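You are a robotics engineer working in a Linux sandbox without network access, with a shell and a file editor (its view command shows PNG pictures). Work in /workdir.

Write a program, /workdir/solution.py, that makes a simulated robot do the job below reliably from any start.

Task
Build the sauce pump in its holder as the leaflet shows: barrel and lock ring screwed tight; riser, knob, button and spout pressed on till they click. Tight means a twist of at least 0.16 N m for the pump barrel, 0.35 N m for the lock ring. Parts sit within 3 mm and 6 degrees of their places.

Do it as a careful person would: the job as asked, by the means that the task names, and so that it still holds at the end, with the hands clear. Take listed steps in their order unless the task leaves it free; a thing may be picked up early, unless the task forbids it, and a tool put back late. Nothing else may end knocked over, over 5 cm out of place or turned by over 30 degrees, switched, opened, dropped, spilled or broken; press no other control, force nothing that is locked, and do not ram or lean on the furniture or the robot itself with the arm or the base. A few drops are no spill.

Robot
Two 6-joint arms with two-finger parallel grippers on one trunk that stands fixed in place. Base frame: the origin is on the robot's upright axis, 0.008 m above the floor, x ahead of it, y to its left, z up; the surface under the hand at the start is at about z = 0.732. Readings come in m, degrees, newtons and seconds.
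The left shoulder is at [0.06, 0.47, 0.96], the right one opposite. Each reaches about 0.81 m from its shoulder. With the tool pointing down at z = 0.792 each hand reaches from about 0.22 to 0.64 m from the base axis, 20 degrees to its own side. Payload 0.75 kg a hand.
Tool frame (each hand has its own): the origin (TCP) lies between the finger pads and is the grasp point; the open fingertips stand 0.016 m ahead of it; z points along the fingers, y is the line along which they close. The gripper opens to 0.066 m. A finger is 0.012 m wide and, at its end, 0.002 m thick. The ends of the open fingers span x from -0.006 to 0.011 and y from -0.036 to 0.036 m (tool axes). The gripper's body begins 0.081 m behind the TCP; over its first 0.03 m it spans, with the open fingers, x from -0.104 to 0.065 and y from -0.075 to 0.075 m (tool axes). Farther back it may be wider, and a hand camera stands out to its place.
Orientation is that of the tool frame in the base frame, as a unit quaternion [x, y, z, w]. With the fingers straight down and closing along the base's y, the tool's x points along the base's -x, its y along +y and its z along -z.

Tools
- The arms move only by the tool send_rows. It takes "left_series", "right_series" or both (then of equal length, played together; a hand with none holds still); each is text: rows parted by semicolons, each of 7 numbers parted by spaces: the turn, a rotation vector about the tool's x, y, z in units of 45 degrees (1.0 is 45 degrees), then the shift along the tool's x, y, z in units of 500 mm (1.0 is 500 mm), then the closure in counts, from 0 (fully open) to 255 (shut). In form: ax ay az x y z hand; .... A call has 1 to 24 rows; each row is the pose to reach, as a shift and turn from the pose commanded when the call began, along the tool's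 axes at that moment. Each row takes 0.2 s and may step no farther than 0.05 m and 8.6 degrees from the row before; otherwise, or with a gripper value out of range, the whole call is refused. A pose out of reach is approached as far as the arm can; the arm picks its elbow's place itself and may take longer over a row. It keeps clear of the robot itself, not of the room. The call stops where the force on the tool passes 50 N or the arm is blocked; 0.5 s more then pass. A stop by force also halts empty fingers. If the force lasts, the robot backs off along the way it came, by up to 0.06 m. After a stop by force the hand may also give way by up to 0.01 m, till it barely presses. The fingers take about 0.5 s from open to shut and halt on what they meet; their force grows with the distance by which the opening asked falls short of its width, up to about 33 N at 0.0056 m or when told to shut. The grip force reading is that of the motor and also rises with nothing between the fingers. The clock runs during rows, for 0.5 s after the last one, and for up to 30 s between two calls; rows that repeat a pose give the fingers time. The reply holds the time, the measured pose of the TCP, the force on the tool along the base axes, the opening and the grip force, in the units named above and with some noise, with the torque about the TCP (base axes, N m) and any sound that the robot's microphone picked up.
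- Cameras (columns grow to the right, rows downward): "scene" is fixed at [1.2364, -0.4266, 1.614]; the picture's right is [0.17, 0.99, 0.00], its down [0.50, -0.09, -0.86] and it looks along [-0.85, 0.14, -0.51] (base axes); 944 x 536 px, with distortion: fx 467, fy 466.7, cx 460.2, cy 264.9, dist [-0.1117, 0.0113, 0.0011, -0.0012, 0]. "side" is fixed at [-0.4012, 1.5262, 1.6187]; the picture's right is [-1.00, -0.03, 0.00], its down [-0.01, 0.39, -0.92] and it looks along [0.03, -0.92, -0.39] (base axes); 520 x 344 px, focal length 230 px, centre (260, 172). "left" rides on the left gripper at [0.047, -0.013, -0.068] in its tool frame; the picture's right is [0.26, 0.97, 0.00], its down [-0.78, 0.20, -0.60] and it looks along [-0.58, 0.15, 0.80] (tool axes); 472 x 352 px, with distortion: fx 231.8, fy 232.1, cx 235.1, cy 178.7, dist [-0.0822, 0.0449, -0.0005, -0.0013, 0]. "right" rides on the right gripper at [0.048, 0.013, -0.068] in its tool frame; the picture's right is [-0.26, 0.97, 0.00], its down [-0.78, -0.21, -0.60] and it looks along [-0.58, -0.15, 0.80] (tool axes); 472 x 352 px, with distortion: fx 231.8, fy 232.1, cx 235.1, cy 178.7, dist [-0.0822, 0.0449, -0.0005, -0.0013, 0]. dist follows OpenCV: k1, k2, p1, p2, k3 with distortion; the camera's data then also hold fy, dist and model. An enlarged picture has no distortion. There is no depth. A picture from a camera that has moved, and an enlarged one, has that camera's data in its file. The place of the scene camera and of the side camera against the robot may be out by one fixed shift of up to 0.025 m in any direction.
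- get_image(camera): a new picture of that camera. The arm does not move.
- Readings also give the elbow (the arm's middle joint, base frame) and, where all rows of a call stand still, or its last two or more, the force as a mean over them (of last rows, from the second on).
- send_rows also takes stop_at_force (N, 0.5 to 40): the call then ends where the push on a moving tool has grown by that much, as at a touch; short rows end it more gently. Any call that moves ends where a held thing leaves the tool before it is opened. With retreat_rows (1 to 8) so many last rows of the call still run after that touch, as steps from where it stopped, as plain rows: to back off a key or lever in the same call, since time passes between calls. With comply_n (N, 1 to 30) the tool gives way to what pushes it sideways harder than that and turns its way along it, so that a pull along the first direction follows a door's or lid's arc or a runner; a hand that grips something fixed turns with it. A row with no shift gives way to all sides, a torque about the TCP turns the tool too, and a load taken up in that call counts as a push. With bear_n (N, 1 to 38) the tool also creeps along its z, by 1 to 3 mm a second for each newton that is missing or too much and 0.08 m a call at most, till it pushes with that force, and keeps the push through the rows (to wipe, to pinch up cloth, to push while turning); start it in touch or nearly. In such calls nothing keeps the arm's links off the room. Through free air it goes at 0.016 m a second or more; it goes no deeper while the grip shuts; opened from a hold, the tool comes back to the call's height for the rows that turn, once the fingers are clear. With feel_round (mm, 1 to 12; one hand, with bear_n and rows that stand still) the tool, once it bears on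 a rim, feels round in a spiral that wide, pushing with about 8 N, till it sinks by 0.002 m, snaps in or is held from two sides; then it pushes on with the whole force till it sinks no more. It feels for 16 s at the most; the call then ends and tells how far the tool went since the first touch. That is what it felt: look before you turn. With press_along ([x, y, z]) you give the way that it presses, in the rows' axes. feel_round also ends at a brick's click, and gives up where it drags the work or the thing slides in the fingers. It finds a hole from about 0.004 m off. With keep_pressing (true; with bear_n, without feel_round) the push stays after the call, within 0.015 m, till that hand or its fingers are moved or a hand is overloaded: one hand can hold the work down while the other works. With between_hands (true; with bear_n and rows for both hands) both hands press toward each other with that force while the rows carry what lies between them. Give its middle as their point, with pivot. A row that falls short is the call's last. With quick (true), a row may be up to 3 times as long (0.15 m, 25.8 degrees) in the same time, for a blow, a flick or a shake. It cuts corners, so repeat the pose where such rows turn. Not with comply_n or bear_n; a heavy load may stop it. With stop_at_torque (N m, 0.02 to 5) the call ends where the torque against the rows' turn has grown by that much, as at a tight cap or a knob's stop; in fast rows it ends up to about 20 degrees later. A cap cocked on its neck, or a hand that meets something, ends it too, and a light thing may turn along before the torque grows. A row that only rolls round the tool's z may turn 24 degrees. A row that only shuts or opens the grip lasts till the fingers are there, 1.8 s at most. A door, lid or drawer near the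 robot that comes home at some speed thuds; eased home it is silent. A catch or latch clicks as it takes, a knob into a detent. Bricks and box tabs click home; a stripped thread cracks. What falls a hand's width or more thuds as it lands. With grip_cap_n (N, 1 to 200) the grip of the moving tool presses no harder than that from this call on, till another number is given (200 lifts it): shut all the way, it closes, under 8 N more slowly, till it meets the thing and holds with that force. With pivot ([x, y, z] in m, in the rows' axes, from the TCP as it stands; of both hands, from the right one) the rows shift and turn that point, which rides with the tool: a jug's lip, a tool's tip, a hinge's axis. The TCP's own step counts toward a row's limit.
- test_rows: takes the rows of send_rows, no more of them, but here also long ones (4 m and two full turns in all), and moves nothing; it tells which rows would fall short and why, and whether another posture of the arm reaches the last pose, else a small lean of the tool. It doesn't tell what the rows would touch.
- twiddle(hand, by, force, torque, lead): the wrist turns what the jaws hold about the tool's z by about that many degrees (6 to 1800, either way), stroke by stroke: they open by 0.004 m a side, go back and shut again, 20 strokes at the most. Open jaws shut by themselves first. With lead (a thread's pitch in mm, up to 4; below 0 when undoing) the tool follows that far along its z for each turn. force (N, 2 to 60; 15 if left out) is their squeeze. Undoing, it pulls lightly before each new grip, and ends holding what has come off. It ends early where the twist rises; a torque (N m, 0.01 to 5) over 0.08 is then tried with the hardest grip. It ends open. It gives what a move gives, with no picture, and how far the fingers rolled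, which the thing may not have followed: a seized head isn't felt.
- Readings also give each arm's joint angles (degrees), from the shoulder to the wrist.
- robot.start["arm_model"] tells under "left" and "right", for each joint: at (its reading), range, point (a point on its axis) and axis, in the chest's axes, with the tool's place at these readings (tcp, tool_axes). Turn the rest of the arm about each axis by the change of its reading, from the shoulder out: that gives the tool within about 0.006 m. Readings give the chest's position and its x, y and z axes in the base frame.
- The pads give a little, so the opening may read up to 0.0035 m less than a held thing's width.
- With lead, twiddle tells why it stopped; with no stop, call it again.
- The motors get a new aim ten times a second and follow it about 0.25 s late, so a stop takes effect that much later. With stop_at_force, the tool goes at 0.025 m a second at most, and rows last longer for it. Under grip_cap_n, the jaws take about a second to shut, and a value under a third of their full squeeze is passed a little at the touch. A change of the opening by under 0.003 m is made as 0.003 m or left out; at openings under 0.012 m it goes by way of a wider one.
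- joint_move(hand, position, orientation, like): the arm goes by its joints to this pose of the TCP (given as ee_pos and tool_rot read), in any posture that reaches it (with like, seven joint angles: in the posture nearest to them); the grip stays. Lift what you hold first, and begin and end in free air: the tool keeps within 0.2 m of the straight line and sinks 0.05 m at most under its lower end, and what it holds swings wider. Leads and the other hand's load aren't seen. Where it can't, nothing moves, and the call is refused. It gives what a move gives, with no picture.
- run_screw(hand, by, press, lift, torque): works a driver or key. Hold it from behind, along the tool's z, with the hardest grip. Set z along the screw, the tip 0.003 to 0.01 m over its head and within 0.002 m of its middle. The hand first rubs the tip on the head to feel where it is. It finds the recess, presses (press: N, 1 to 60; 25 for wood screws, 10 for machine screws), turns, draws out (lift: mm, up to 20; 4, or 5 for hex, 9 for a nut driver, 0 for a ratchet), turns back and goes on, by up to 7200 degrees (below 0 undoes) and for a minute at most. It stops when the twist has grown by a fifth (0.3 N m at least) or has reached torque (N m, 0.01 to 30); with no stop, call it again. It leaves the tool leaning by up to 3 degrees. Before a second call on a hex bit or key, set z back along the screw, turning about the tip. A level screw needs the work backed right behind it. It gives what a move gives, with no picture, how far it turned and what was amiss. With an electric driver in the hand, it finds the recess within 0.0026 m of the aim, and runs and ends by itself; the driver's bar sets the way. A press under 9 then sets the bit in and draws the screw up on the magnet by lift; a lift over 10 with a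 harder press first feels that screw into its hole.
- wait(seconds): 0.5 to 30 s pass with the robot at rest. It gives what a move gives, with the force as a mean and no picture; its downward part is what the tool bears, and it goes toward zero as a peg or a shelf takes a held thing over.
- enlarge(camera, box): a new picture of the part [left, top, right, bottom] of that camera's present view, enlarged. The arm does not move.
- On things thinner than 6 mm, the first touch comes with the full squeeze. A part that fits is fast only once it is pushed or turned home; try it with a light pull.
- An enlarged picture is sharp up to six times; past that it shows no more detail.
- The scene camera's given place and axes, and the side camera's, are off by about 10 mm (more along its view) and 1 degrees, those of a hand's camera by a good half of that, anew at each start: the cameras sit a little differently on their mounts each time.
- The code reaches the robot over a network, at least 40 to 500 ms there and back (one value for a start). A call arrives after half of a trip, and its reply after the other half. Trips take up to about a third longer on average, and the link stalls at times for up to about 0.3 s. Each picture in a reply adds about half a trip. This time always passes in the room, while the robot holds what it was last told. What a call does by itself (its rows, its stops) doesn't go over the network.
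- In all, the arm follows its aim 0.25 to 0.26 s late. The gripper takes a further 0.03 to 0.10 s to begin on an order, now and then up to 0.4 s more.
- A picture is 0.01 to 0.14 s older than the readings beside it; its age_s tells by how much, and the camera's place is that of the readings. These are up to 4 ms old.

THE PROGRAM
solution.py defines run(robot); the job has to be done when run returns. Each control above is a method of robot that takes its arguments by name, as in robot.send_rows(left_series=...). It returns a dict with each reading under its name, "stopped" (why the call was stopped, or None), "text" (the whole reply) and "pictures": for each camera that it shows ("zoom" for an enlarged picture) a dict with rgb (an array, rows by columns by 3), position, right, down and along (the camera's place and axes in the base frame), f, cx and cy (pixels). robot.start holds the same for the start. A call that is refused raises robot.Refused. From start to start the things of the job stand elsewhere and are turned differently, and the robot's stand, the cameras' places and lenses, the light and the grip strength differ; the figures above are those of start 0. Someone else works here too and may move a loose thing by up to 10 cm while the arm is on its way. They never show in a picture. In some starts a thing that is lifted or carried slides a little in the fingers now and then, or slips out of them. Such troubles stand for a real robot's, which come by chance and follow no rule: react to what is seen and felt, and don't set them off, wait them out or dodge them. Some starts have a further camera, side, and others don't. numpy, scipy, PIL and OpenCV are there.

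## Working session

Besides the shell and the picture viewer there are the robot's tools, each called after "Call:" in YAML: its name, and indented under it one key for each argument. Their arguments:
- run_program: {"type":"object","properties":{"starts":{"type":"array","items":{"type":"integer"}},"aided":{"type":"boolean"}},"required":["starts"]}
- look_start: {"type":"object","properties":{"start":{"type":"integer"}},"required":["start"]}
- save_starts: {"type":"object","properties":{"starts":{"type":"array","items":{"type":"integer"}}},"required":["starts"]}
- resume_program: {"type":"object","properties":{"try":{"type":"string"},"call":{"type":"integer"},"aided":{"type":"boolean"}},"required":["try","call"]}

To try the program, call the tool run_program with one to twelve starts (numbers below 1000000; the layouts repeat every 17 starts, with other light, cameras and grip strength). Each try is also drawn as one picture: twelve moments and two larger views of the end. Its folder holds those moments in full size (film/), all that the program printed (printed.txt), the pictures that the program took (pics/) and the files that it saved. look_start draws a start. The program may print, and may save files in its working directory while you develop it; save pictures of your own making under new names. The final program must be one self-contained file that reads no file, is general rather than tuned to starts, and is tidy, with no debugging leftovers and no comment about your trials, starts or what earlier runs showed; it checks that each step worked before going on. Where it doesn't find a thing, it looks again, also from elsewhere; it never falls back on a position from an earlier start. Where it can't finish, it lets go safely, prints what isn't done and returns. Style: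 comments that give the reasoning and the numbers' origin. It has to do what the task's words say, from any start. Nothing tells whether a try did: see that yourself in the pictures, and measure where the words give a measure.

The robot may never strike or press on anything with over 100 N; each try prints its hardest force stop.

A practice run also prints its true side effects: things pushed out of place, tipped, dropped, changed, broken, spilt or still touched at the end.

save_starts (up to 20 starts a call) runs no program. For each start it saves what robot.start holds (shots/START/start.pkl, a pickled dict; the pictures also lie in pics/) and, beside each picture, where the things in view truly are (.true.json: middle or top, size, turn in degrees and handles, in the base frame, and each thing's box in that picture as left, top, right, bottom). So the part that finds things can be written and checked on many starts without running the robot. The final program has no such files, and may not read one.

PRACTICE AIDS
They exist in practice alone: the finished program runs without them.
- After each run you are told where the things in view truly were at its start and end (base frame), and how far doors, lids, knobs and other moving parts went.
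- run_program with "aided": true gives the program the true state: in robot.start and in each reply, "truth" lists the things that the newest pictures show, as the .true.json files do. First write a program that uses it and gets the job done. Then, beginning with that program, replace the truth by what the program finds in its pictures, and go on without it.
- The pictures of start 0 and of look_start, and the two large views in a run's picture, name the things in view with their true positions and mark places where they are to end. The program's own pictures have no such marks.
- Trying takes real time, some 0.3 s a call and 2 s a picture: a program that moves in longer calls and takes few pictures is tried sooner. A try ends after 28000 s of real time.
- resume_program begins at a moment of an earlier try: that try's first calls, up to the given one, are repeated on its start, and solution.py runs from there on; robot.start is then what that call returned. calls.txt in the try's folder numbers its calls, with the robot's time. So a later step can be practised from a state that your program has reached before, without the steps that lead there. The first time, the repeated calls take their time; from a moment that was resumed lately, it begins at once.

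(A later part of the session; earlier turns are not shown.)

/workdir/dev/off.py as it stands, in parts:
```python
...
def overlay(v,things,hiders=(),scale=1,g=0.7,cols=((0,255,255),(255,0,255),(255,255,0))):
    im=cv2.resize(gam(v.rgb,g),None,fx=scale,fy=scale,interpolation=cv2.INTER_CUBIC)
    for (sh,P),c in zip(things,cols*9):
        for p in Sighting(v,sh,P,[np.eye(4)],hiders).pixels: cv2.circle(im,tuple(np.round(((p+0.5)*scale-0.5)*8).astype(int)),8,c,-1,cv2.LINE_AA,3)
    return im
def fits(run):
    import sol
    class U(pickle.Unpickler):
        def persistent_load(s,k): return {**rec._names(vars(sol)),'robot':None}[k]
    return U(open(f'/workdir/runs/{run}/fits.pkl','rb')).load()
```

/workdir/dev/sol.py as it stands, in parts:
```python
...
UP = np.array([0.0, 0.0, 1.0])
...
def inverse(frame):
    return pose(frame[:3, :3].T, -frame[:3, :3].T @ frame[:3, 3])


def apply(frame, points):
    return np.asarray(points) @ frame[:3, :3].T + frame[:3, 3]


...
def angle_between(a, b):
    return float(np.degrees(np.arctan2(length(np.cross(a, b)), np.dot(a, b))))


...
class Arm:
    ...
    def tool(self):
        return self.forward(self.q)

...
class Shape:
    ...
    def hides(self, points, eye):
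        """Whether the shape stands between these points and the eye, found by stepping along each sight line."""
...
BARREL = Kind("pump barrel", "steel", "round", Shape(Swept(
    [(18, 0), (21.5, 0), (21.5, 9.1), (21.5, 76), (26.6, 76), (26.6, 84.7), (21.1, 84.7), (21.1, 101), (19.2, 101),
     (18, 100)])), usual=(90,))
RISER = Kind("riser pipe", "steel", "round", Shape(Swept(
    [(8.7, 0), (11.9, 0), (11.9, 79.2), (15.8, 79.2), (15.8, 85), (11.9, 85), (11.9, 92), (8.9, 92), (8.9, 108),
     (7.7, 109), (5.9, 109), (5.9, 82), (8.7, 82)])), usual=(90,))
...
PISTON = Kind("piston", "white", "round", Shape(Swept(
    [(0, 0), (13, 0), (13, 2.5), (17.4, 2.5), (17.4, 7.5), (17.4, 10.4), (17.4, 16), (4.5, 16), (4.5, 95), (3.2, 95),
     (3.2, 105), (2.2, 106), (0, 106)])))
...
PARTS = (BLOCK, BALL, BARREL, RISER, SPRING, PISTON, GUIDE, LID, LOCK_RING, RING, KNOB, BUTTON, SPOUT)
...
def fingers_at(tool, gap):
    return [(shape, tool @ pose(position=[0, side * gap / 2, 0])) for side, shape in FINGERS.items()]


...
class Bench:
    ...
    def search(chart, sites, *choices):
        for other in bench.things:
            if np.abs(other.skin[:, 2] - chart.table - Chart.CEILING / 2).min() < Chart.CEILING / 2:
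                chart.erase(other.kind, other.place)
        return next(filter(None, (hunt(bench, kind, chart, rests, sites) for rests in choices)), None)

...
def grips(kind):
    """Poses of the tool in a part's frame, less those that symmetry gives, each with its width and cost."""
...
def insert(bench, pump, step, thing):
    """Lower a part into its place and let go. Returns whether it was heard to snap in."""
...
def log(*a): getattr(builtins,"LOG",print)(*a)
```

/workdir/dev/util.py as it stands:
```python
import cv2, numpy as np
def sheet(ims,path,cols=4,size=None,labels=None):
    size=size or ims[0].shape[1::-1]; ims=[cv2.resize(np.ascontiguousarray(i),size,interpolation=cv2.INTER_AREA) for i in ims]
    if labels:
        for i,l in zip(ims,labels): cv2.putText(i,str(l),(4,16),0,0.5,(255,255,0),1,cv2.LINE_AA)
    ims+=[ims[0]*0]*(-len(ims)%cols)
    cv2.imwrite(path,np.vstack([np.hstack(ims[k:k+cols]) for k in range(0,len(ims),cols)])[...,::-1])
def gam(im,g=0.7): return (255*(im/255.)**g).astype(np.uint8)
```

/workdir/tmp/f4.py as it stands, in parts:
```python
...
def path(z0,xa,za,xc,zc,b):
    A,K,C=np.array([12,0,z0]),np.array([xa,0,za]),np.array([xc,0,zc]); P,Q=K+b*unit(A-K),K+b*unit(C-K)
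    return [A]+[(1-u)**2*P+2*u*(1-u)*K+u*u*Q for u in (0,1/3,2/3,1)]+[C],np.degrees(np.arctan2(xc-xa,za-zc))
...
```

```bash
cd /workdir && cp -r src tmp/src_050 && cat src/g_gripper.py && cat dev/ed.py && grep -n "PAD_X\|TIP_Z" src/*.py | head -20 && sed -n 1,140p src/l_plan.py
```

```text
# ---------------------------------------------------------------- the gripper
# Measured in pictures that one hand took of the other. Sections are (z, x from, x to, y from, y to) in tool axes.

def lofted(*sections):
    return Hull([(x, y, z) for z, *spans in sections for x in spans[:2] for y in spans[2:]])


FINGER_SECTIONS = ((16, -2.3, 8.3, 0, 2), (-35, -24, 21, 3.5, 22), (-50, -30, 29, 5, 25), (-75, -28, 20, 5, 25))
FINGERS = {side: Shape(lofted(*[(z, x0, x1, side * y0, side * y1) for z, x0, x1, y0, y1 in FINGER_SECTIONS]))
           for side in (1, -1)}
HAND_BODY = Shape(lofted((-75, -42, 28, -75, 75), (-110, -42, 28, -75, 75)),
                  lofted((-70, 28, 66, -25, 25), (-96, 28, 66, -25, 25)),
                  lofted((-93, -108, -100, -23, 23), (-115, -120, -42, -23, 23), (-141, -85, -42, -23, 23)),
                  lofted(*[(z, -45, front, -35, 35) for z, front in ((-110, 30), (-150, 34), (-190, 37), (-230, 40))]))


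def fingers_at(tool, gap):
    return [(shape, tool @ pose(position=[0, side * gap / 2, 0])) for side, shape in FINGERS.items()]


def finger_corners(gap):
    return np.vstack([apply(place, shape.points) for shape, place in fingers_at(np.eye(4), gap)])


HAND_CORNERS = np.vstack([finger_corners(40 * MM), HAND_BODY.points])
def sub(p,*pairs):
    p='/workdir/src/'+p if '/' not in p else '/workdir/'+p; s=open(p).read()
    for a,b in pairs:
        if isinstance(a,tuple): i=s.index(a[0]); j=s.index(a[1],i) if a[1] else len(s); s=s[:i]+b+s[j:]
        else: assert a in s,(p,a); s=s.replace(a,b)
    open(p,'w').write(s)
src/l_plan.py:7:PAD_X, TIP_Z = 2.5 * MM, 16 * MM  # the middle of a pad's width, and the fingertips, in tool axes
src/l_plan.py:59:                tool = pinch.frame @ tool_pose((0, 0, 0), spin, pitch) @ pose(position=[-PAD_X, 0, pinch.bite - TIP_Z])
src/m_handle.py:17:        guess = view.tool @ turned(bench.grip, rot_y(swing), np.array([PAD_X, 0, TIP_Z / 2]))
src/n_build.py:136:    tip = np.array([PAD_X, 0, TIP_Z])


# ---------------------------------------------------------------- planning holds
# A part may have to change hands, or to be stood up, on its way to the pump. It is then put down on a free spot of
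# the table and taken anew. The cheapest chain of such holds is found by a search.

PAD_X, TIP_Z = 2.5 * MM, 16 * MM  # the middle of a pad's width, and the fingertips, in tool axes
OPENING = 12 * MM  # how much wider than a part the fingers go round it
GRAZE = -1.5 * MM  # as a last resort the fingers may brush a neighbour by this much
STOPOVER = 3  # the cost of putting a part down on its way; a hand that leans by 35 degrees costs 1
SPINS = range(0, 360, 15)


class Pinch:
    """Where the fingers take a part: a point between them, its width there and how far the tips reach beyond it.

    They close across the z of axes, at any of the spins about it.
    """

    def __init__(self, point, width, bite, cost=0.0, spins=SPINS, axes=np.eye(3)):
        self.frame, self.width, self.bite = pose(axes, np.array(point) * MM), width * MM, bite * MM
        self.cost, self.spins = cost, spins


PINCHES = {
    BLOCK: [Pinch((0, 0, 26), 55.8, 9, 0, (0, 180)), Pinch((0, 0, 17), 55.8, 9, 1, (0, 180))],
    BALL: [Pinch((0, 0, 8), 16, 6), Pinch((0, 0, 8), 16, 3.5, 1.5)],
    BARREL: [Pinch((0, 0, 81), 53.4, 10), Pinch((0, 0, 46), 43, 10, 0.3), Pinch((0, 0, 46), 43, 5, 1.5)],
    RISER: [Pinch((0, 0, 101), 17.8, 7.5), Pinch((0, 0, 52), 23.8, 9, 0.3), Pinch((0, 0, 52), 23.8, 4, 1.3)],
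    SPRING: [Pinch((0, 0, 37), 34, 8), Pinch((0, 0, 22), 34, 8, 1)],
    PISTON: [Pinch((0, 0, 86), 9, 12), Pinch((0, 0, 45), 9, 5, 1)],
    GUIDE: [Pinch((0, 0, 20), 22, 5), Pinch((0, 0, 21), 22, 4, 0.3), Pinch((0, 0, 21.5), 22, 3, 0.7),
            Pinch((0, 0, 12), 41.8, 6, 1.5)],
    LID: [Pinch((22 + 73.3 * np.cos(a), 73.3 * np.sin(a), 10), 2.9, 6.5, 0, (np.degrees(a) + 90, np.degrees(a) - 90))
          for a in np.radians(SPINS)],
    LOCK_RING: [Pinch((0, 0, 11), 56.4, 6), Pinch((0, 0, 11), 56.4, 1, 2), Pinch((0, 0, 11), 56.4, -4, 6)],
    RING: [Pinch((0, 0, 6), 24, 4), Pinch((0, 0, 7.5), 24, 3, 0.7)],
    KNOB: [Pinch((0, 0, 19), 42, 9), Pinch((0, 0, 18.5), 42, 3, 2)],
    BUTTON: [Pinch((0, 0, 10.5), 25.8, 4), Pinch((0, 0, 11.5), 25.8, 2.5, 0.7)],
    SPOUT: [Pinch((0, 0, 19), 26.8, 9), Pinch((0, 0, 9), 26.8, 4.5, 0.7),
            Pinch((29, 0, 26.9), 8.8, 5, 1.5, range(0, 360, 20), rot_y(90))]}


@cache
def symmetries(kind, step):
    """Turns that leave a part as it is, so many degrees apart."""
    pitches = range(-60, 61, 10) if kind.symmetry == "ball" else [0]
    return np.array([turned(np.eye(4), rot_z(spin) @ rot_y(pitch), kind.shape.middle)
                     for spin in range(0, 360, 360 if kind.symmetry == "none" else step) for pitch in pitches])


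@cache
def grips(kind):
    """Poses of the tool in a part's frame, less those that symmetry gives, each with its width and cost."""
    found = []
    for pinch in PINCHES[kind]:
        for spin in pinch.spins if kind.symmetry == "none" else [0]:
            for pitch in range(0, 360, {"ball": 360, "none": 10}.get(kind.symmetry, 5)):
                tool = pinch.frame @ tool_pose((0, 0, 0), spin, pitch) @ pose(position=[-PAD_X, 0, pinch.bite - TIP_Z])
                points = apply(inverse(tool), kind.shape.skin)
                shut, body = hand_clearance(points, pinch.width)
                wide = hand_clearance(points, min(pinch.width + OPENING, FULL_GAP))[0]
                if shut > -0.6 * MM and wide > 0.5 * MM and body > 10 * MM:
                    found.append((tool, pinch.width, pinch.cost))
    return [np.array(column) for column in zip(*found)]


class Stop:
    """A pose that a part is taken or let go in, coming down from lift above, and the stop that it then settles in."""

    def __init__(self, place, cost=0.0, lift=0.025, opening=OPENING, rest=None):
        self.place, self.cost, self.lift, self.opening, self.rest = place, cost, lift, opening, rest or self


# An arm's tool on a part at a stop. grip is the number of the entry of grips().
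Hold = namedtuple("Hold", "cost stop arm grip tool width gap")


def holds_at(bench, kind, stop, tools, widths, arms, step=SPINS.step):
    """The holds that the arms reach on a part there. Upright hands with level fingers cost the least."""
    tools = stop.place @ symmetries(kind, step)[:, None] @ tools
    numbers = np.broadcast_to(np.arange(len(widths)), tools.shape[:2])
    lean, skew = np.degrees(np.arccos(-tools[..., 2, 2].clip(-1, 1))), np.degrees(np.arcsin(tools[..., 2, 1].clip(-1, 1)))
    keep = (lean < 66) & (np.abs(skew) < 50)
    tools, numbers, cost = tools[keep], numbers[keep], (lean[keep] / 35) ** 2 + np.abs(skew[keep] / 12) ** 1.5
    gaps = np.minimum(widths + stop.opening, FULL_GAP)
    tips = (tools[:, 2, :3] @ finger_corners(0).T).min(-1) - np.abs(tools[:, 2, 1]) * gaps[numbers] / 2
    body = (tools[:, 2, :3] @ HAND_BODY.points.T).min(-1) - 8 * MM
    room = np.minimum(tips, body) + tools[:, 2, 3] - min(bench.table, apply(stop.place, kind.shape.points)[:, 2].min())
    # A part held far from its centre of mass swings round between the pads.
    lever = np.cross(apply(stop.place, kind.bulk.centre) - tools[:, :3, 3] - 8 * MM * tools[:, :3, 2], tools[:, :3, 1])[:, 2]
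    cost += stop.cost + 3 * ramp(room, 1.5 * MM, -2 * MM) ** 2 + (lever / (28 * MM)) ** 2
    tools, numbers, cost = (column[room > -2 * MM] for column in (tools, numbers, cost))
    lifted = tools.copy()
    lifted[:, 2, 3] += stop.lift
    found = []
    for arm in arms:
        q, fine = arm.solve(np.array([tools, lifted, drawn_back(tools, 0.04)]))
        total = cost + strain(q).max(0) + 6 * ramp(burden(q[0], kind.bulk.mass), HEAVY - 0.05, HEAVY + 0.15) ** 2
        found += [Hold(total[k], stop, arm, numbers[k], tools[k], widths[numbers[k]], gaps[numbers[k]])
                  for k in np.nonzero(fine.all(0))[0]]
    return found


def picks(bench, thing):
    """The holds on a part where it lies. In a tight spot the fingers may open less widely."""
    return [hold for stop in (Stop(thing.place), Stop(thing.place, 1.5, opening=OPENING / 2))
            for hold in holds_at(bench, thing.kind, stop, *grips(thing.kind)[:2], bench.arms, 5)]


def puts(bench, stop):
    """The holds that bring the held part to a stop."""
    return holds_at(bench, bench.held.kind, stop, inverse(bench.grip)[None], np.array([bench.width]), [bench.working])


def elbow_room(points, tool, width, wide):
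    """The least distance of these points from the hand, shut there and open on its way in and out."""
    local, room = apply(inverse(tool), points), 1
    local = local[(local[:, 2] < 0.03) & np.all(np.abs(local[:, :2]) < np.where(local[:, 2:] < -0.05, 0.14, 0.07), axis=1)]
    for shift, gap in ((0, wide), (0, width), (0.015 * UP, wide), (0.04 * UP, wide), (-0.03 * tool[2, :3], width)):
        if room < GRAZE or not len(local):
            break
        fingers, body = hand_clearance(local + shift, gap)
        room = min(room, fingers, body - 8 * MM)
    return room


def crowding(points, hold):
    """A cost for things near a hold."""
    room = elbow_room(points, hold.tool, hold.width, hold.gap)
    return 2 * ramp(room, 8 * MM, 0) ** 2 + 12 * ramp(room, 0.3 * MM, GRAZE) if room > GRAZE else np.inf


def free_stops(bench, thing):
    """Stops on free spots of the table, well within reach and away from the holder."""
    cell, stops = 5 * MM, []
    spots = np.stack(np.meshgrid(np.arange(0.18, 0.72, cell), np.arange(-0.52, 0.52, cell)), -1)
    room = cKDTree(np.vstack([bench.obstacles(thing)[:, :2], *bench.shunned])).query(spots)[0]
    # The pump's lid will overhang the holder, and bar the way to what lies behind it.
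    beside = spots - next(other for other in bench.things if other.kind is HOLDER).middle[:2]
```

```bash
cd /workdir && cat dev/f.sh; cat dev/prelude.py; . dev/f.sh; s 050_start79 6 220 40
```

```text
f () 
{ 
    grep -v "settle\| gap \|stock \|plan \|checkp" runs/$1/log.txt | awk -v a=$2 -v b=$3 '{n=substr($1,2)+0} n>=a&&n<=b' | cut -c1-${4:-240}
}
s(){ echo == $1; awk "/STEP $2 /{p=1} /STEP $(($2+1)) /{p=0} p" runs/$1/log.txt | grep -v "settle\| gap \|checkp\|plan " | cut -c1-${3:-420} | head -${4:-30}; }


import sys,time,pickle,glob
sys.path.insert(0,'/workdir/dev')
import rec
from rec import Rec
np.set_printoptions(linewidth=200,suppress=True,precision=2)
def _log(*a):
    with open('log.txt','a') as f: print(f'[{REC.calls}]',*a,file=f)
builtins.LOG=_log
def begin(robot,state=None):
    global REC
    REC=Rec(robot)
    if state is None: return Bench(REC)
    S=rec.load_state(glob.glob('/workdir/runs/'+state)[0],globals(),REC); REC.calls=S['calls']; REC.truth=S['truth']
    for a in S['b'].arms:
        a.snaps=0; a.__dict__.setdefault('gain',np.ones(6))
        if not hasattr(a,'doubt'): a.doubt,a.stickiness=np.full(6,8.),np.ones(6)
    return S['b']
def checkpoint(b,name='state'):
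    for t in b.things:
        t.views=t.views[-4:]
        for v in t.views: v.__dict__.pop('edges',None)
    rec.save_state(dict(b=b,truth=REC.truth,calls=REC.calls),name+'.pkl',globals()); log('checkpoint',name)
def true(name): return [(x['centre'],x['yaw'],x['tilt'],x['foot_top_z']) for x in REC.latest if name in x['name']]
def one(b,k,n=0): return [t for t in b.things if t.kind is k][n]
def fmt(P): return f'{P[:3,3]*1e3} {np.degrees(rotvec(P[:3,:3]))}'
def miss(a,T): return f'{(a.tool[:3,3]-T[:3,3])*1e3} {np.degrees(rotvec(a.tool[:3,:3]@T[:3,:3].T))}'
def extra(a): return ' | '.join(l for l in a.reply['text'].split('\n') if not l.startswith(('left_','right_','chest','time_s','head','stops so')) and 'joints allow' not in l)
def show(b,a,name): 
    import cv2; cv2.imwrite(name+'.png',a.picture().rgb[...,::-1])
_tr=[]
def trace(b=None,P=None):
    if b is None:
        log(' path',' '.join(_tr)); _tr.clear(); return
    a=b.working; d=((a.tool@b.grip)[:3,3]-P[:3,3])*1e3
    _tr.append(f'({d[0]:.1f} {d[1]:.1f} {d[2]:.1f} F{a.force[2]:.0f}){extra(a)}')
== 050_start79
[345] STEP 6 piston
[345] hold right lean 40 [0.58 0.   0.82] pick [  46.   61.   45.  -20.   37. -149.]
[348]  hover 0.6 [ 0.56 -0.33 -0.54] [-0.15 -0.44 -0.  ]
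[353]  in hand 0.42 [0.23 0.14 0.17] [0.51 2.77 0.43] 0.0081
[353] hold right lean 37 [ 0.51 -0.15  0.89] goal [22. 42. 66. 39. 73. 81.]
[357]  in hand 0.42 [ 0.05 -0.31  0.31] [0.68 0.92 0.53] 0.0081
[359]  mouth 0.54 [ 0.06  0.33 -0.19]
[366]  path (0.5 -0.7 56.4 F1) (-0.5 2.6 55.5 F6) (-0.5 2.3 55.5 F4) (-0.4 2.3 55.5 F6)
[384]  path (0.2 1.7 55.7 F8) (0.2 3.7 55.2 F11) (0.9 1.3 56.1 F6) (1.1 0.4 56.1 F5) (0.7 4.2 55.3 F7) (0.9 0.7 56.0 F4) (1.2 1.2 55.7 F4) (1.4 3.0 55.7 F9) (1.1 2.0 55.7 F8) (1.0 3.5 55.4 F10) (0.8 1.8 56.2 F8) (1.6 1.5
[384]  path 
[385] TROUBLE it does not go in [([0.517, -0.158, 0.932], -60.0, 18, [0.875, 0.988])] 
[385] hold right lean 36 [ 0.51 -0.15  0.89] goal [ 25.  30.  87.  40.  45. 102.]
[387]  in hand 0.36 [-0.35  0.75  5.6 ] [-0.99  1.4  -0.68] 0.0081
[387] hold right lean 35 [ 0.51 -0.15  0.9 ] goal [ 28.  26.  92.  33.  36. 122.]
[389]  in hand 0.33 [ 0.73 -1.27  1.34] [0.96 3.67 0.7 ] 0.0081
[389] hold right lean 31 [ 0.51 -0.16  0.9 ] goal [ 29.  27.  90.  26.  39. 128.]
[391]  in hand 0.36 [-1.25 -0.53  2.64] [3.09 3.17 1.98] 0.0081
[391] hold right lean 29 [ 0.51 -0.16  0.9 ] goal [ 31.  26.  89.  17.  40. 135.]
[393]  in hand 0.41 [-0.23 -0.15  0.15] [ 2.05 -0.79  1.01] 0.0081
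[393] hold right lean 30 [ 0.51 -0.16  0.9 ] goal [ 32.  25.  91.  16.  36. 136.]
[395]  in hand 0.44 [ 0.73 -1.03  0.36] [0.95 0.55 0.61] 0.0081
[395] hold right lean 30 [ 0.51 -0.16  0.9 ] goal [ 32.  25.  91.  14.  36. 137.]
[397]  in hand 0.41 [-0.12  0.27  0.75] [-1.29  1.41 -0.45] 0.0081
[397] hold right lean 28 [ 0.51 -0.16  0.9 ] goal [ 32.  26.  89.  13.  39. 138.]
[399]  in hand 0.51 [-0.25  0.22  0.24] [-0.1   1.33  0.14] 0.0081
[401]  mouth 0.51 [-0.2  -0.36  0.54]
[416]  path (0.2 0.9 56.3 F2) (1.2 -0.3 52.8 F1) (-0.3 0.9 49.0 F2) (0.1 0.5 45.0 F0) (1.6 -0.0 40.6 F2) (0.5 1.6 38.3 F1) (0.3 1.3 35.2 F2) (-0.9 0.3 29.2 F2) (-0.2 0.9 25.1 F2) (0.5 2.3 23.7 F2) (1.6 2.7 23.5 F4) (0.4 
[426]  path (0.9 2.1 23.3 F4) (1.0 2.1 23.5 F4) (0.9 3.3 24.1 F5) (0.5 3.2 23.2 F5) (1.8 2.8 24.6 F6) (0.2 3.2 24.7 F5) (0.6 2.7 24.0 F5) (1.6 4.0 25.1 F6) (1.0 2.8 24.7 F6) (-1.5 2.7 19.9 F2)
[429]  path (0.2 3.4 19.5 F5) (-1.2 2.9 19.4 F2) (-1.0 2.8 19.3 F5)
[437]  path (2.4 3.3 22.5 F7) (-0.8 3.5 18.3 F6) (-0.1 5.1 21.0 F6) (0.4 4.6 22.2 F6) (0.0 4.7 20.1 F7) (-1.3 4.8 20.1 F4) (-0.4 4.2 19.8 F5) (0.6 6.7 19.5 F9)
[438] TROUBLE it is pushed aside [([0.506, -0.17, 0.943], -105.0, 30, [0.888, 0.998])] 
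[438] hold right lean 27 [ 0.51 -0.16  0.9 ] goal [ 32.  26.  88.  12.  41. 139.]
[440]  in hand 0.4 [-0.1   1.27  0.36] [-0.09 -0.3  -0.09] 0.0081
[442]  mouth 0.58 [-0.1  -0.56 -0.74]
[462]  path (0.4 1.0 57.0 F2) (0.7 -0.4 53.3 F-1) (-0.3 -0.2 50.3 F1) (0.7 -0.3 46.6 F1) (0.0 0.0 42.6 F-0) (0.9 0.2 40.3 F2) (1.2 0.5 37.2 F1) (1.5 -0.4 32.8 F-1) (0.6 -0.1 29.0 F2) (0.8 -0.5 26.3 F2) (-0.1 0.2 23.6 F1)
[480]  path (0.4 2.9 18.9 F6) (-0.5 3.5 18.9 F4) (-0.4 5.7 18.9 F5) (-0.7 4.1 19.6 F4) (-0.7 5.1 19.6 F7) (-0.5 4.3 20.8 F7) (-0.9 3.3 20.3 F5) (-0.8 4.8 20.8 F6) (-0.2 4.5 21.2 F6) (-1.3 3.9 19.6 F5) (-1.2 5.8 20.5 F6) 
[481] TROUBLE it is pushed aside [([0.506, -0.17, 0.943], -106.0, 32, [0.889, 0.998])] 
[481] hold right lean 27 [ 0.51 -0.16  0.9 ] goal [ 32.  26.  88.  12.  41. 139.]
[483]  in hand 0.46 [ 0.04  0.92 -0.62] [-0.83  2.93  0.  ] 0.0081
[483] hold right lean 24 [ 0.51 -0.16  0.9 ] goal [ 32.  27.  85.  10.  45. 141.]
```

```bash
cd /workdir && export OMP_NUM_THREADS=1 && cat > tmp/g3.py <<'E'
import sys; sys.path.insert(0,'dev')
from off import *
ims=[]
for run,ks in (('050_start79',(28,29,30)),('050_start94',(35,46,48))):
    F=fits(run)
    for k in ks:
        f=F[k]; v=f['views'][0]; ims.append(overlay(v,[(f['kind'].shape,v.tool@f['after'])])); print(run,k,v.rgb.shape,v.focal,[ (t['centre'],t['tilt'],t['yaw']) for t in f['truth'] if 'piston' in t['name']], fmt if 0 else '', angle_between((v.tool@f['after'])[:3,2],UP))
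cv2.imwrite('tmp/a.png',np.vstack([np.hstack([cv2.resize(i,(600,448)) for i in ims[:3]]),np.hstack([cv2.resize(i,(600,448)) for i in ims[3:]])])[...,::-1])
E
python3 tmp/g3.py
```

```text
050_start79 28 (351, 472, 3) [806.3 806.3] [([0.586, 0.003, 0.81], 1, -140.0)]  1.9605523374471836
050_start79 29 (351, 472, 3) [856.7 856.7] [([0.514, -0.151, 0.934], 3, -58.0)]  1.1694070633858746
050_start79 30 (351, 472, 3) [909.7 909.7] [([0.511, -0.159, 0.935], 18, -90.0)]  1.5873260139825882
050_start94 35 (351, 472, 3) [545.4 545.4] [([0.289, 0.052, 0.784], 0, -30.0)]  1.688760947429297
050_start94 46 (351, 472, 3) [549.2 549.2] [([0.307, -0.156, 0.795], 0, -12.0)]  1.2363372083055055
050_start94 48 (351, 472, 3) [536.9 536.9] [([0.457, -0.048, 0.919], 2, -147.0)]  1.1617647979031727
```

View /workdir/tmp/a.png

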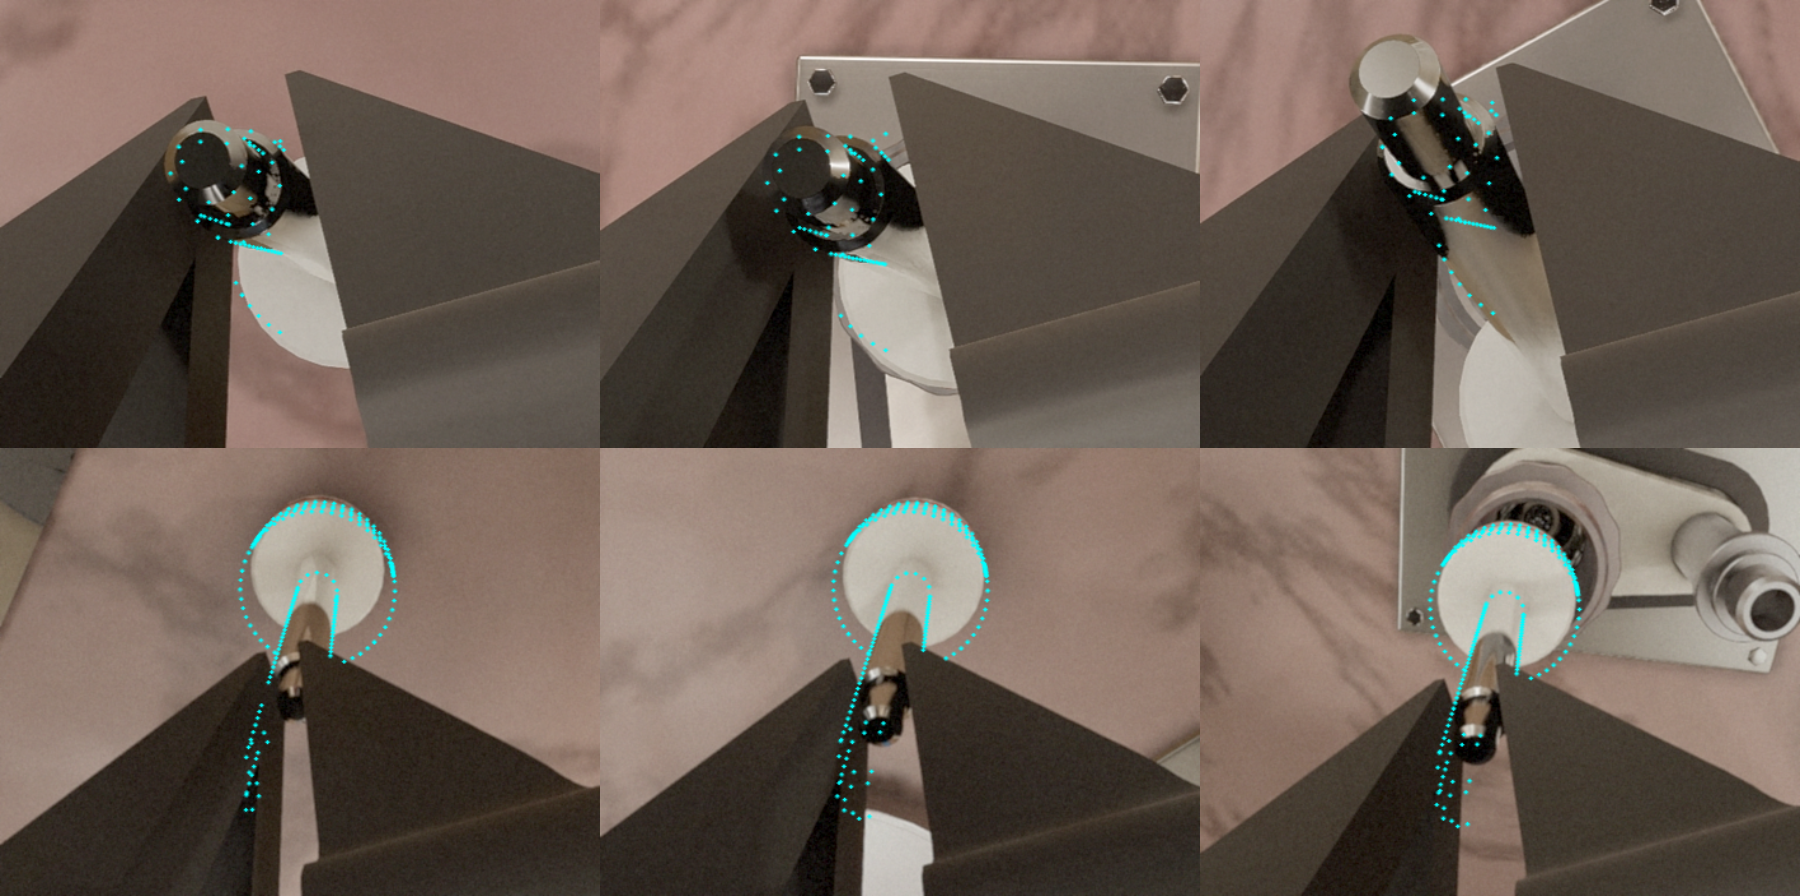

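```bash
cd /workdir && export OMP_NUM_THREADS=1 && cat > tmp/g4.py <<'E'
import sys; sys.path.insert(0,'dev')
from off import *
EYE=np.array([.047,.013,-.068])
def hid(kind,tool,width):
    pts=apply(inverse(tool),kind.shape.skin)
    return np.any([sh.hides(apply(inverse(P),pts),apply(inverse(P),EYE)) for sh,P in fingers_at(np.eye(4),width)],axis=0).mean()
for kind in PARTS:
    T,W,C=grips(kind); h=np.array([hid(kind,t,w) for t,w in zip(T,W)])
    print(kind.name,len(T),np.percentile(h,[0,25,50,75,100]).round(2))
    if kind in(PISTON,RISER,BARREL):
        for c in np.unique(C):
            print('   ',c,[(round(np.degrees(np.arctan2(t[0,2],-t[2,2]))),round(x,2)) for t,x,cc in zip(T,h,C) if cc==c][::2])
# the holds that were used
import glob
for run in sorted(glob.glob('runs/0[45]*/fits.pkl')):
    run=run.split('/')[1]; F=fits(run); s=''; last=None
    for f in F:
        if f['where']=='take': clar=f['share']; last=None
        if f['where']=='grip' and last is None:
            last=1; h=hid(f['kind'],inverse(f['before']),f['width'])
            if h>0.3: s+=f" {f['kind'].name}:{h:.2f}"
    print(run,s)
E
python3 tmp/g4.py | sed 's/np.float64//g'
```

```text
valve block 107 [0. 0. 0. 0. 0.]
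valve ball 2 [0. 0. 0. 0. 0.]
pump barrel 156 [0.   0.   0.   0.   0.01]
    0.0 [(0, (0.0)), (10, (0.0)), (20, (0.0)), (30, (0.0)), (40, (0.0)), (50, (0.0)), (60, (0.0)), (70, (0.0)), (80, (0.0)), (90, (0.0)), (100, (0.0)), (110, (0.0)), (120, (0.0)), (-130, (0.0)), (-120, (0.0)), (-110, (0.0)), (-100, (0.0)), (-90, (0.0)), (-80, (0.0)), (-70, (0.0)), (-60, (0.0)), (-50, (0.0)), (-40, (0.0)), (-30, (0.0)), (-20, (0.0)), (-10, (0.0))]
    0.3 [(55, (0.01)), (65, (0.0)), (75, (0.0)), (85, (0.0)), (95, (0.0)), (105, (0.0)), (115, (0.0)), (125, (0.01)), (135, (0.01)), (145, (0.01)), (155, (0.01)), (165, (0.01)), (175, (0.0)), (-175, (0.0)), (-165, (0.0)), (-155, (0.0)), (-145, (0.0)), (-135, (0.0)), (-125, (0.0)), (-115, (0.0)), (-105, (0.0)), (-95, (0.0)), (-85, (0.0)), (-75, (0.0)), (-65, (0.0)), (-55, (0.0))]
    1.5 [(55, (0.01)), (65, (0.0)), (75, (0.0)), (85, (0.0)), (95, (0.0)), (105, (0.0)), (115, (0.0)), (125, (0.01)), (135, (0.01)), (145, (0.01)), (155, (0.01)), (165, (0.01)), (175, (0.0)), (-175, (0.0)), (-165, (0.0)), (-155, (0.0)), (-145, (0.0)), (-135, (0.0)), (-125, (0.0)), (-115, (0.0)), (-105, (0.0)), (-95, (0.0)), (-85, (0.0)), (-75, (0.0)), (-65, (0.0)), (-55, (0.0))]
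riser pipe 142 [0.   0.   0.01 0.01 0.23]
    0.0 [(0, (0.03)), (10, (0.02)), (20, (0.01)), (30, (0.01)), (40, (0.0)), (50, (0.0)), (60, (0.0)), (70, (0.0)), (80, (0.0)), (-85, (0.11)), (-75, (0.12)), (-65, (0.15)), (-55, (0.18)), (-45, (0.2)), (-35, (0.22)), (-25, (0.22)), (-15, (0.1)), (-5, (0.04))]
    0.3 [(55, (0.01)), (65, (0.01)), (75, (0.01)), (85, (0.01)), (95, (0.01)), (105, (0.01)), (115, (0.01)), (125, (0.01)), (135, (0.01)), (145, (0.01)), (155, (0.01)), (165, (0.01)), (175, (0.0)), (-175, (0.0)), (-165, (0.0)), (-155, (0.0)), (-145, (0.0)), (-135, (0.0)), (-125, (0.0)), (-115, (0.0)), (-105, (0.0)), (-95, (0.0)), (-85, (0.0)), (-75, (0.0)), (-65, (0.0)), (-55, (0.0)), (-45, (0.0))]
    1.3 [(50, (0.01)), (60, (0.01)), (70, (0.01)), (80, (0.01)), (90, (0.01)), (100, (0.01)), (110, (0.01)), (120, (0.01)), (130, (0.01)), (140, (0.01)), (150, (0.01)), (160, (0.01)), (170, (0.0)), (180, (0.0)), (-170, (0.0)), (-160, (0.0)), (-150, (0.0)), (-140, (0.0)), (-130, (0.0)), (-120, (0.0)), (-110, (0.0)), (-100, (0.0)), (-90, (0.0)), (-80, (0.0)), (-70, (0.0)), (-60, (0.0)), (-50, (0.0))]
return spring 144 [0. 0. 0. 0. 0.]
piston 100 [0.01 0.03 0.18 0.43 0.6 ]
    0.0 [(0, (0.03)), (10, (0.02)), (20, (0.02)), (30, (0.01)), (40, (0.02)), (50, (0.02)), (60, (0.02)), (70, (0.02)), (80, (0.03)), (90, (0.03)), (100, (0.03)), (110, (0.03)), (120, (0.03)), (-130, (0.48)), (-120, (0.5)), (-110, (0.54)), (-100, (0.56)), (-90, (0.59)), (-80, (0.6)), (-70, (0.6)), (-60, (0.59)), (-50, (0.57)), (-40, (0.53)), (-30, (0.47)), (-20, (0.31)), (-10, (0.11))]
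    1.0 [(0, (0.11)), (10, (0.08)), (20, (0.08)), (30, (0.1)), (40, (0.11)), (50, (0.12)), (60, (0.15)), (70, (0.17)), (80, (0.18)), (90, (0.18)), (100, (0.18)), (110, (0.18)), (120, (0.17)), (-110, (0.44)), (-100, (0.43)), (-90, (0.43)), (-80, (0.43)), (-70, (0.43)), (-60, (0.44)), (-50, (0.43)), (-40, (0.4)), (-30, (0.32)), (-20, (0.25)), (-10, (0.18))]
rod guide 130 [0.   0.   0.   0.13 0.27]
pump lid 306 [0.11 0.23 0.26 0.4  0.45]
lock ring 216 [0. 0. 0. 0. 0.]
portion ring 144 [0. 0. 0. 0. 0.]
pump knob 144 [0. 0. 0. 0. 0.]
colour button 144 [0. 0. 0. 0. 0.]
spout 1263 [0.   0.   0.   0.13 0.7 ]Traceback (most recent call last):
  File "/workdir/tmp/g4.py", line 20, in <module>
    last=1; h=hid(f['kind'],inverse(f['before']),f['width'])
                                                 ~^^^^^^^^^
KeyError: 'width'
```

```bash
cd /workdir && cat > tmp/pk.py <<'E'
import re,glob,collections
# pecks: the path lines alternate sink, peck, sink ... after a 'mouth' line
S=collections.defaultdict(list)
for f in sorted(glob.glob('/workdir/runs/04[456]_*/log.txt')+glob.glob('/workdir/runs/050_*/log.txt')):
    kind=None; seq=None
    for l in open(f):
        m=re.search(r'STEP \d+ (.*)',l)
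        if m: kind=m[1]
        if ' mouth ' in l: seq=[]
        if ' path' in l and seq is not None:
            p=re.findall(r'\((\S+) (\S+) (\S+) F(\S+?)\)',l); seq.append([float(x[2]) for x in p])
        if ('release' in l or 'TROUBLE' in l) and seq is not None:
            seq=[s for s in seq if s]; out=[]
            for a,b in zip(seq[::2],seq[1::2]):
                if a[-1]>4.5 and not(kind in('rod guide',) and a[-1]<45): out.append(f'{a[-1]:.0f}:{len(b)}')
            S[kind].append(','.join(out)+('!' if 'TROUBLE' in l else '')); seq=None
for k,v in S.items(): print(k,len(v),[x for x in v if x])
E
python3 tmp/pk.py
```

```text
valve block 40 ['6:5', '8:18!']
valve ball 77 []
pump barrel 48 ['13:1,6:18!', '!', '!', '!', '!', '8:18!', '7:18!', '7:18!', '7:18!', '7:18!', '8:18!', '7:18!', '7:2', '8:1', '7:18!', '7:17', '8:6', '7:1', '8:1', '7:4', '7:11']
riser pipe 43 ['12:18!', '12:1', '12:2', '14:18!', '13:3', '13:5', '12:18!', '12:12', '12:18!', '12:1', '12:1', '12:1', '12:3', '!', '13:18!', '12:18!', '!', '!', '11:2', '12:1']
return spring 33 ['25:2', '23:3']
piston 38 ['10:18!', '56:18!', '23:10,19:8!', '18:18!', '16:7', '15:18!']
rod guide 32 []
pump lid 35 ['6:6', '14:3', '9:5', '6:1', '15:2', '7:2', '14:2', '14:2', '13:5,6:18!', '15:3,7:5', '5:5', '11:2']
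lock ring 34 ['5:18!', '7:18!']
portion ring 76 ['!', '15:18!', '14:18!', '!', '!', '!', '!', '!', '15:18!', '!', '!', '!', '38:3', '15:18!', '!', '11:3', '15:2']
pump knob 44 ['9:2', '!', '!', '!', '!', '!', '8:2']
colour button 30 ['!']
spout 35 ['5:18!', '6:18!', '5:18!', '5:18!', '5:18!', '5:18!', '5:18!']
```

```bash
cd /workdir && for f in runs/04[456]_*/log.txt runs/050_*/log.txt; do awk -v r=$(basename $(dirname $f)) '/STEP /{k=$3" "$4" "$5} /hold .*goal/{h=$5} /in hand/&&t{print r,k,"lean",h0,"|",substr(t,1,100),"|",$0; t=""} /TROUBLE it (does not go in|is pushed)/{t=$0;h0=h}' $f; done | sed 's/TROUBLE it //; s/  */ /g' | cut -c1-230
```

```text
044_start41 3 pump barrel lean 50 | [585] does not go in [([0.491, 0.067, 0.83], -170.0, 2, [0.778, 0.881])] | [587] in hand 0.36 [-0.57 -0.1 -0.01] [0.06 0.45 0.08] 0.0424
044_start43 3 pump barrel lean 40 | [263] does not go in [([0.46, -0.047, 0.838], 105.0, 5, [0.784, 0.891])] | [265] in hand 0.43 [-0.08 -0.03 -0.2 ] [0.11 0.22 0.08] 0.0533
044_start43 3 pump barrel lean 41 | [293] does not go in [([0.459, -0.045, 0.836], 105.0, 8, [0.782, 0.891])] | [295] in hand 0.4 [ 0.29 -0.19 0.07] [ 0.63 -2.43 0.67] 0.0533
044_start43 3 pump barrel lean 41 | [333] does not go in [([0.46, -0.044, 0.838], 102.0, 9, [0.782, 0.893])] | [335] in hand 0.38 [ 0.34 -0.26 0.06] [ 1.13 -2.44 1.19] 0.0532
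044_start43 3 pump barrel lean 42 | [376] does not go in [([0.457, -0.045, 0.839], 146.0, 9, [0.783, 0.894])] | [378] in hand 0.38 [0.16 0. 0.48] [-0.01 1.29 -0.12] 0.0531
044_start43 3 pump barrel lean 42 | [411] does not go in [([0.455, -0.044, 0.84], 142.0, 10, [0.784, 0.895])] | [415] in hand 0.38 [-0.72 0.14 -0.69] [ 1.28 -2.71 1.34] 0.0524
044_start43 3 pump barrel lean 46 | [454] does not go in [([0.459, -0.048, 0.838], 137.0, 4, [0.785, 0.891])] | [456] in hand 0.45 [-0.56 -0.18 0.27] [-0.03 2.1 -0.15] 0.0518
044_start43 3 pump barrel lean 42 | [486] does not go in [([0.457, -0.047, 0.84], 136.0, 6, [0.786, 0.893])] | [490] in hand 0.45 [ 0.23 0.01 -0.01] [-0.53 0.67 -0.51] 0.0518
044_start44 4 riser pipe lean 1 | [371] does not go in [([0.458, -0.213, 0.846], -5.0, 2, [0.791, 0.901])] | [373] in hand 0.54 [-0.2 0.19 -0.53] [ 0.9 2.23 -0. ] 0.0163
044_start47 4 riser pipe lean 22 | [1890] does not go in [([0.49, -0.064, 0.847], -101.0, 4, [0.791, 0.903])] | [1892] in hand 0.54 [-1.15 -0.02 0.11] [-0.23 3.89 0.1 ] 0.0162
045_start50 4 riser pipe lean 65 | [376] does not go in [([0.482, 0.008, 0.849], -178.0, 3, [0.794, 0.905])] | [378] in hand 0.4 [-0.52 -0.08 0.3 ] [0.3 3.13 0.6 ] 0.0232
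045_start52 4 riser pipe lean 55 | [389] does not go in [([0.49, -0.063, 0.858], -46.0, 0, [0.803, 0.913])] | [391] in hand 0.56 [-0.09 0.05 -0.04] [ 0.01 0.45 -0.01] 0.0228
045_start59 3 pump barrel lean 63 | [257] does not go in [([0.508, -0.019, 0.842], -178.0, 2, [0.791, 0.894])] | [259] in hand 0.38 [ 0.05 0.01 -0.06] [-0.08 0.35 0.16] 0.0417
045_start73 14 spout lean 51 | [826] does not go in [([0.481, 0.009, 0.912], -90.0, 0, [0.895, 0.929])] | [828] in hand 0.62 [0. 0.02 0.09] [ 0.04 0.22 -0.03] 0.0254
045_start73 14 spout lean 50 | [859] does not go in [([0.481, 0.008, 0.91], -90.0, 1, [0.892, 0.927])] | [861] in hand 0.65 [ 0. 0.02 -0.02] [ 0.07 -0.02 -0.01] 0.0254
045_start73 14 spout lean 50 | [892] does not go in [([0.48, 0.009, 0.911], -90.0, 0, [0.894, 0.928])] | [894] in hand 0.64 [-0.01 0.03 -0.05] [ 0.08 -0.09 -0.06] 0.0254
045_start73 14 spout lean 50 | [927] does not go in [([0.481, 0.009, 0.911], -90.0, 1, [0.893, 0.928])] | [929] in hand 0.63 [-0.02 0.02 0.05] [ 0.07 0.06 -0. ] 0.0254
045_start73 14 spout lean 50 | [958] does not go in [([0.48, 0.007, 0.911], -90.0, 1, [0.894, 0.928])] | [960] in hand 0.64 [0.01 0. 0.02] [ 0.04 0.14 -0. ] 0.0254
045_start73 14 spout lean 50 | [995] does not go in [([0.48, 0.008, 0.911], -90.0, 1, [0.894, 0.928])] | [997] in hand 0.61 [ 0.03 -0.01 -0.07] [ 0.08 0.03 -0. ] 0.0254
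045_start73 14 spout lean 50 | [1031] does not go in [([0.479, 0.009, 0.911], -90.0, 1, [0.894, 0.928])] | [1034] in hand 0.69 [ 0.01 -0.03 -0.02] [-0.05 0.1 0.03] 0.0254
046_start61 10 portion ring lean 0 | [779] does not go in [([0.459, -0.149, 0.928], -41.0, 1, [0.923, 0.932])] | [782] in hand 0.69 [-0.11 -0.11 0.01] [-0.49 0.45 0. ] 0.0224
046_start61 10 portion ring lean 0 | [816] does not go in [([0.456, -0.151, 0.929], -162.0, 0, [0.925, 0.934])] | [818] in hand 0.64 [0.05 0.01 0. ] [-0.08 -0.05 0. ] 0.0224
046_start63 8 pump lid lean 12 | [594] does not go in [([0.498, -0.017, 0.94], -100.0, 4, [0.927, 0.953])] | [596] in hand 0.52 [ 0.32 0.09 -0.5 ] [ 0.56 -2.95 -0.09] 0.0015
046_start64 10 portion ring lean 26 | [822] does not go in [([0.496, 0.002, 0.929], -42.0, 2, [0.924, 0.934]), ([0.366, -0.429, | [824] in hand 0.62 [-0.15 -0.03 0.05] [-0.06 0.4 0.03] 0.0226
046_start65 6 piston lean 4 | [568] does not go in [([0.482, 0.135, 0.931], 28.0, 1, [0.878, 0.984])] | [570] in hand 0.42 [-1.37 0.46 8.37] [0.38 0.95 0.03] 0.0048
046_start72 4 riser pipe lean 25 | [384] does not go in [([0.48, -0.026, 0.845], -66.0, 13, [0.787, 0.902])] | [386] in hand 0.49 [-2.46 0.09 0.82] [ 0.23 12.85 -0.22] 0.0162
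046_start72 10 portion ring lean 29 | [878] does not go in [([0.484, 0.03, 0.926], -61.0, 1, [0.921, 0.931]), ([0.502, -0.382, | [880] in hand 0.58 [ 0.06 -0. -0. ] [-0.07 -0.22 0.04] 0.0227
046_start77 4 riser pipe lean 0 | [338] does not go in [([0.455, -0.117, 0.843], -11.0, 5, [0.787, 0.899])] | [340] in hand 0.53 [-0.82 0.31 -0.28] [ 1.27 4.24 -0.02] 0.016
050_start78 9 lock ring lean 50 | [701] does not go in [([0.457, -0.149, 0.931], -104.0, 0, [0.92, 0.943])] | [703] in hand 0.55 [ 3.17 -0.15 2.73] [-0.16 -0.93 0.17] 0.055
050_start78 9 lock ring lean 49 | [743] does not go in [([0.459, -0.149, 0.931], -88.0, 2, [0.918, 0.943])] | [745] in hand 0.53 [ 5.75 -0.04 5.72] [-0.19 -2.21 0.2 ] 0.055
050_start79 6 piston lean 37 | [385] does not go in [([0.517, -0.158, 0.932], -60.0, 18, [0.875, 0.988])] | [387] in hand 0.36 [-0.35 0.75 5.6 ] [-0.99 1.4 -0.68] 0.0081
050_start79 6 piston lean 28 | [438] is pushed aside [([0.506, -0.17, 0.943], -105.0, 30, [0.888, 0.998])] | [440] in hand 0.4 [-0.1 1.27 0.36] [-0.09 -0.3 -0.09] 0.0081
050_start79 6 piston lean 27 | [481] is pushed aside [([0.506, -0.17, 0.943], -106.0, 32, [0.889, 0.998])] | [483] in hand 0.46 [ 0.04 0.92 -0.62] [-0.83 2.93 0. ] 0.0081
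050_start94 0 valve block lean 3 | [187] does not go in [([0.46, -0.078, 0.784], -91.0, 7, [0.759, 0.808])] | [189] in hand 0.55 [-1.58 -0.19 -0.77] [-0.42 6.45 0.94] 0.0553
050_start94 6 piston lean 10 | [535] does not go in [([0.46, -0.051, 0.914], -148.0, 0, [0.861, 0.967])] | [537] in hand 0.35 [ 0.45 -0.09 0.71] [-2.09 1.11 -0.37] 0.008
```

```bash
cd /workdir && . dev/f.sh; f 050_start79 484 528 260; grep -n "TROUBLE\|found\|STEP 14" runs/050_start7[1458]/log.txt | grep -A3 "STEP 14" | cut -c1-220
```

```text
[485]  in hand 0.48 [1.17 1.78 1.68] [-0.01  0.93  0.11] 0.0081
[485] hold right lean 23 [ 0.5  -0.16  0.9 ] goal [ 33.  27.  85.   9.  46. 142.]
[487]  in hand 0.39 [1.76 1.66 0.41] [0.87 0.32 0.39] 0.0081
[489]  mouth 0.6 [-0.07 -0.06  0.61]
[507]  path (0.2 0.9 56.4 F1) (0.9 -0.3 52.6 F1) (-0.1 -0.1 48.9 F1) (0.1 1.2 45.1 F2) (-0.7 1.0 39.6 F2) (1.0 1.0 36.6 F1) (0.5 -0.2 32.0 F1) (-0.4 1.2 26.8 F2) (1.2 1.5 23.0 F2) (-0.1 2.1 20.8 F2) (-0.5 2.8 19.0 F2) (0.4 2.9 17.2 F3) (-0.3 3.1 17.0 F4) (-0.1
[514]  path (0.5 3.2 16.9 F5) (0.5 2.8 17.4 F6) (0.2 3.5 17.3 F6) (0.4 3.6 16.2 F5) (0.1 2.3 15.8 F5) (0.1 3.0 15.1 F5) (0.5 1.1 14.4 F3)
[522]  path (0.4 2.4 13.8 F4) (-0.7 1.9 12.2 F4) (-0.0 3.8 11.1 F6) (-0.4 3.6 10.8 F2) (-1.8 1.1 6.3 F2) (-2.1 2.5 2.9 F2) (-1.7 2.6 -0.6 F2) (-1.3 2.5 -4.7 F1)
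[522]  release [([0.496, -0.176, 0.87], -112.0, 45, [0.82, 0.92])]
[526]  after 0.51 [ 0.75 -2.61 -0.83] [ 1.22 -3.18  0.  ] [([0.372, -0.28, 0.752], -121.0, 88, [0.726, 0.778])]
[526] STEP 7 rod guide
[526] hold left lean 0 [0.41 0.17 0.76] pick [ 41.  38.  93.   0.  49. 149.]
runs/050_start71/log.txt:359:[799] STEP 14 spout
runs/050_start71/log.txt:373:[824] TROUBLE it is no longer there [([0.376, 0.364, 0.75], -74.0, 90, [0.73, 0.769])] 
runs/050_start71/log.txt:375:[830] found [0.38 0.36 0.75] [([0.376, 0.364, 0.75], -74.0, 90, [0.73, 0.769])]
runs/050_start74/log.txt:346:[763] STEP 14 spout
runs/050_start74/log.txt:361:[788] TROUBLE it is no longer there [([0.37, -0.202, 0.749], 36.0, 90, [0.73, 0.768])] 
runs/050_start74/log.txt:363:[794] found [ 0.37 -0.2   0.75] [([0.37, -0.202, 0.749], 36.0, 90, [0.73, 0.768])]
runs/050_start75/log.txt:118:[272] TROUBLE it is no longer there [([0.271, -0.459, 0.749], 137.0, 87, [0.724, 0.774])] 
--
runs/050_start75/log.txt:377:[859] STEP 14 spout
runs/050_start75/log.txt:391:[881] TROUBLE it is no longer there [([0.373, -0.224, 0.744], -164.0, 90, [0.725, 0.763])] 
runs/050_start75/log.txt:393:[887] found [ 0.37 -0.22  0.74] [([0.373, -0.224, 0.744], -164.0, 90, [0.725, 0.763])]
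runs/050_start78/log.txt:112:[232] TROUBLE it is no longer there [([0.307, -0.076, 0.785], 61.0, 0, [0.735, 0.836])] 
--
runs/050_start78/log.txt:401:[980] STEP 14 spout
runs/050_start78/log.txt:405:[982] TROUBLE it is no longer there [([0.292, -0.102, 0.745], -164.0, 90, [0.725, 0.764])] 
runs/050_start78/log.txt:407:[988] found [ 0.29 -0.1   0.74] [([0.292, -0.102, 0.745], -164.0, 90, [0.725, 0.764])]
```

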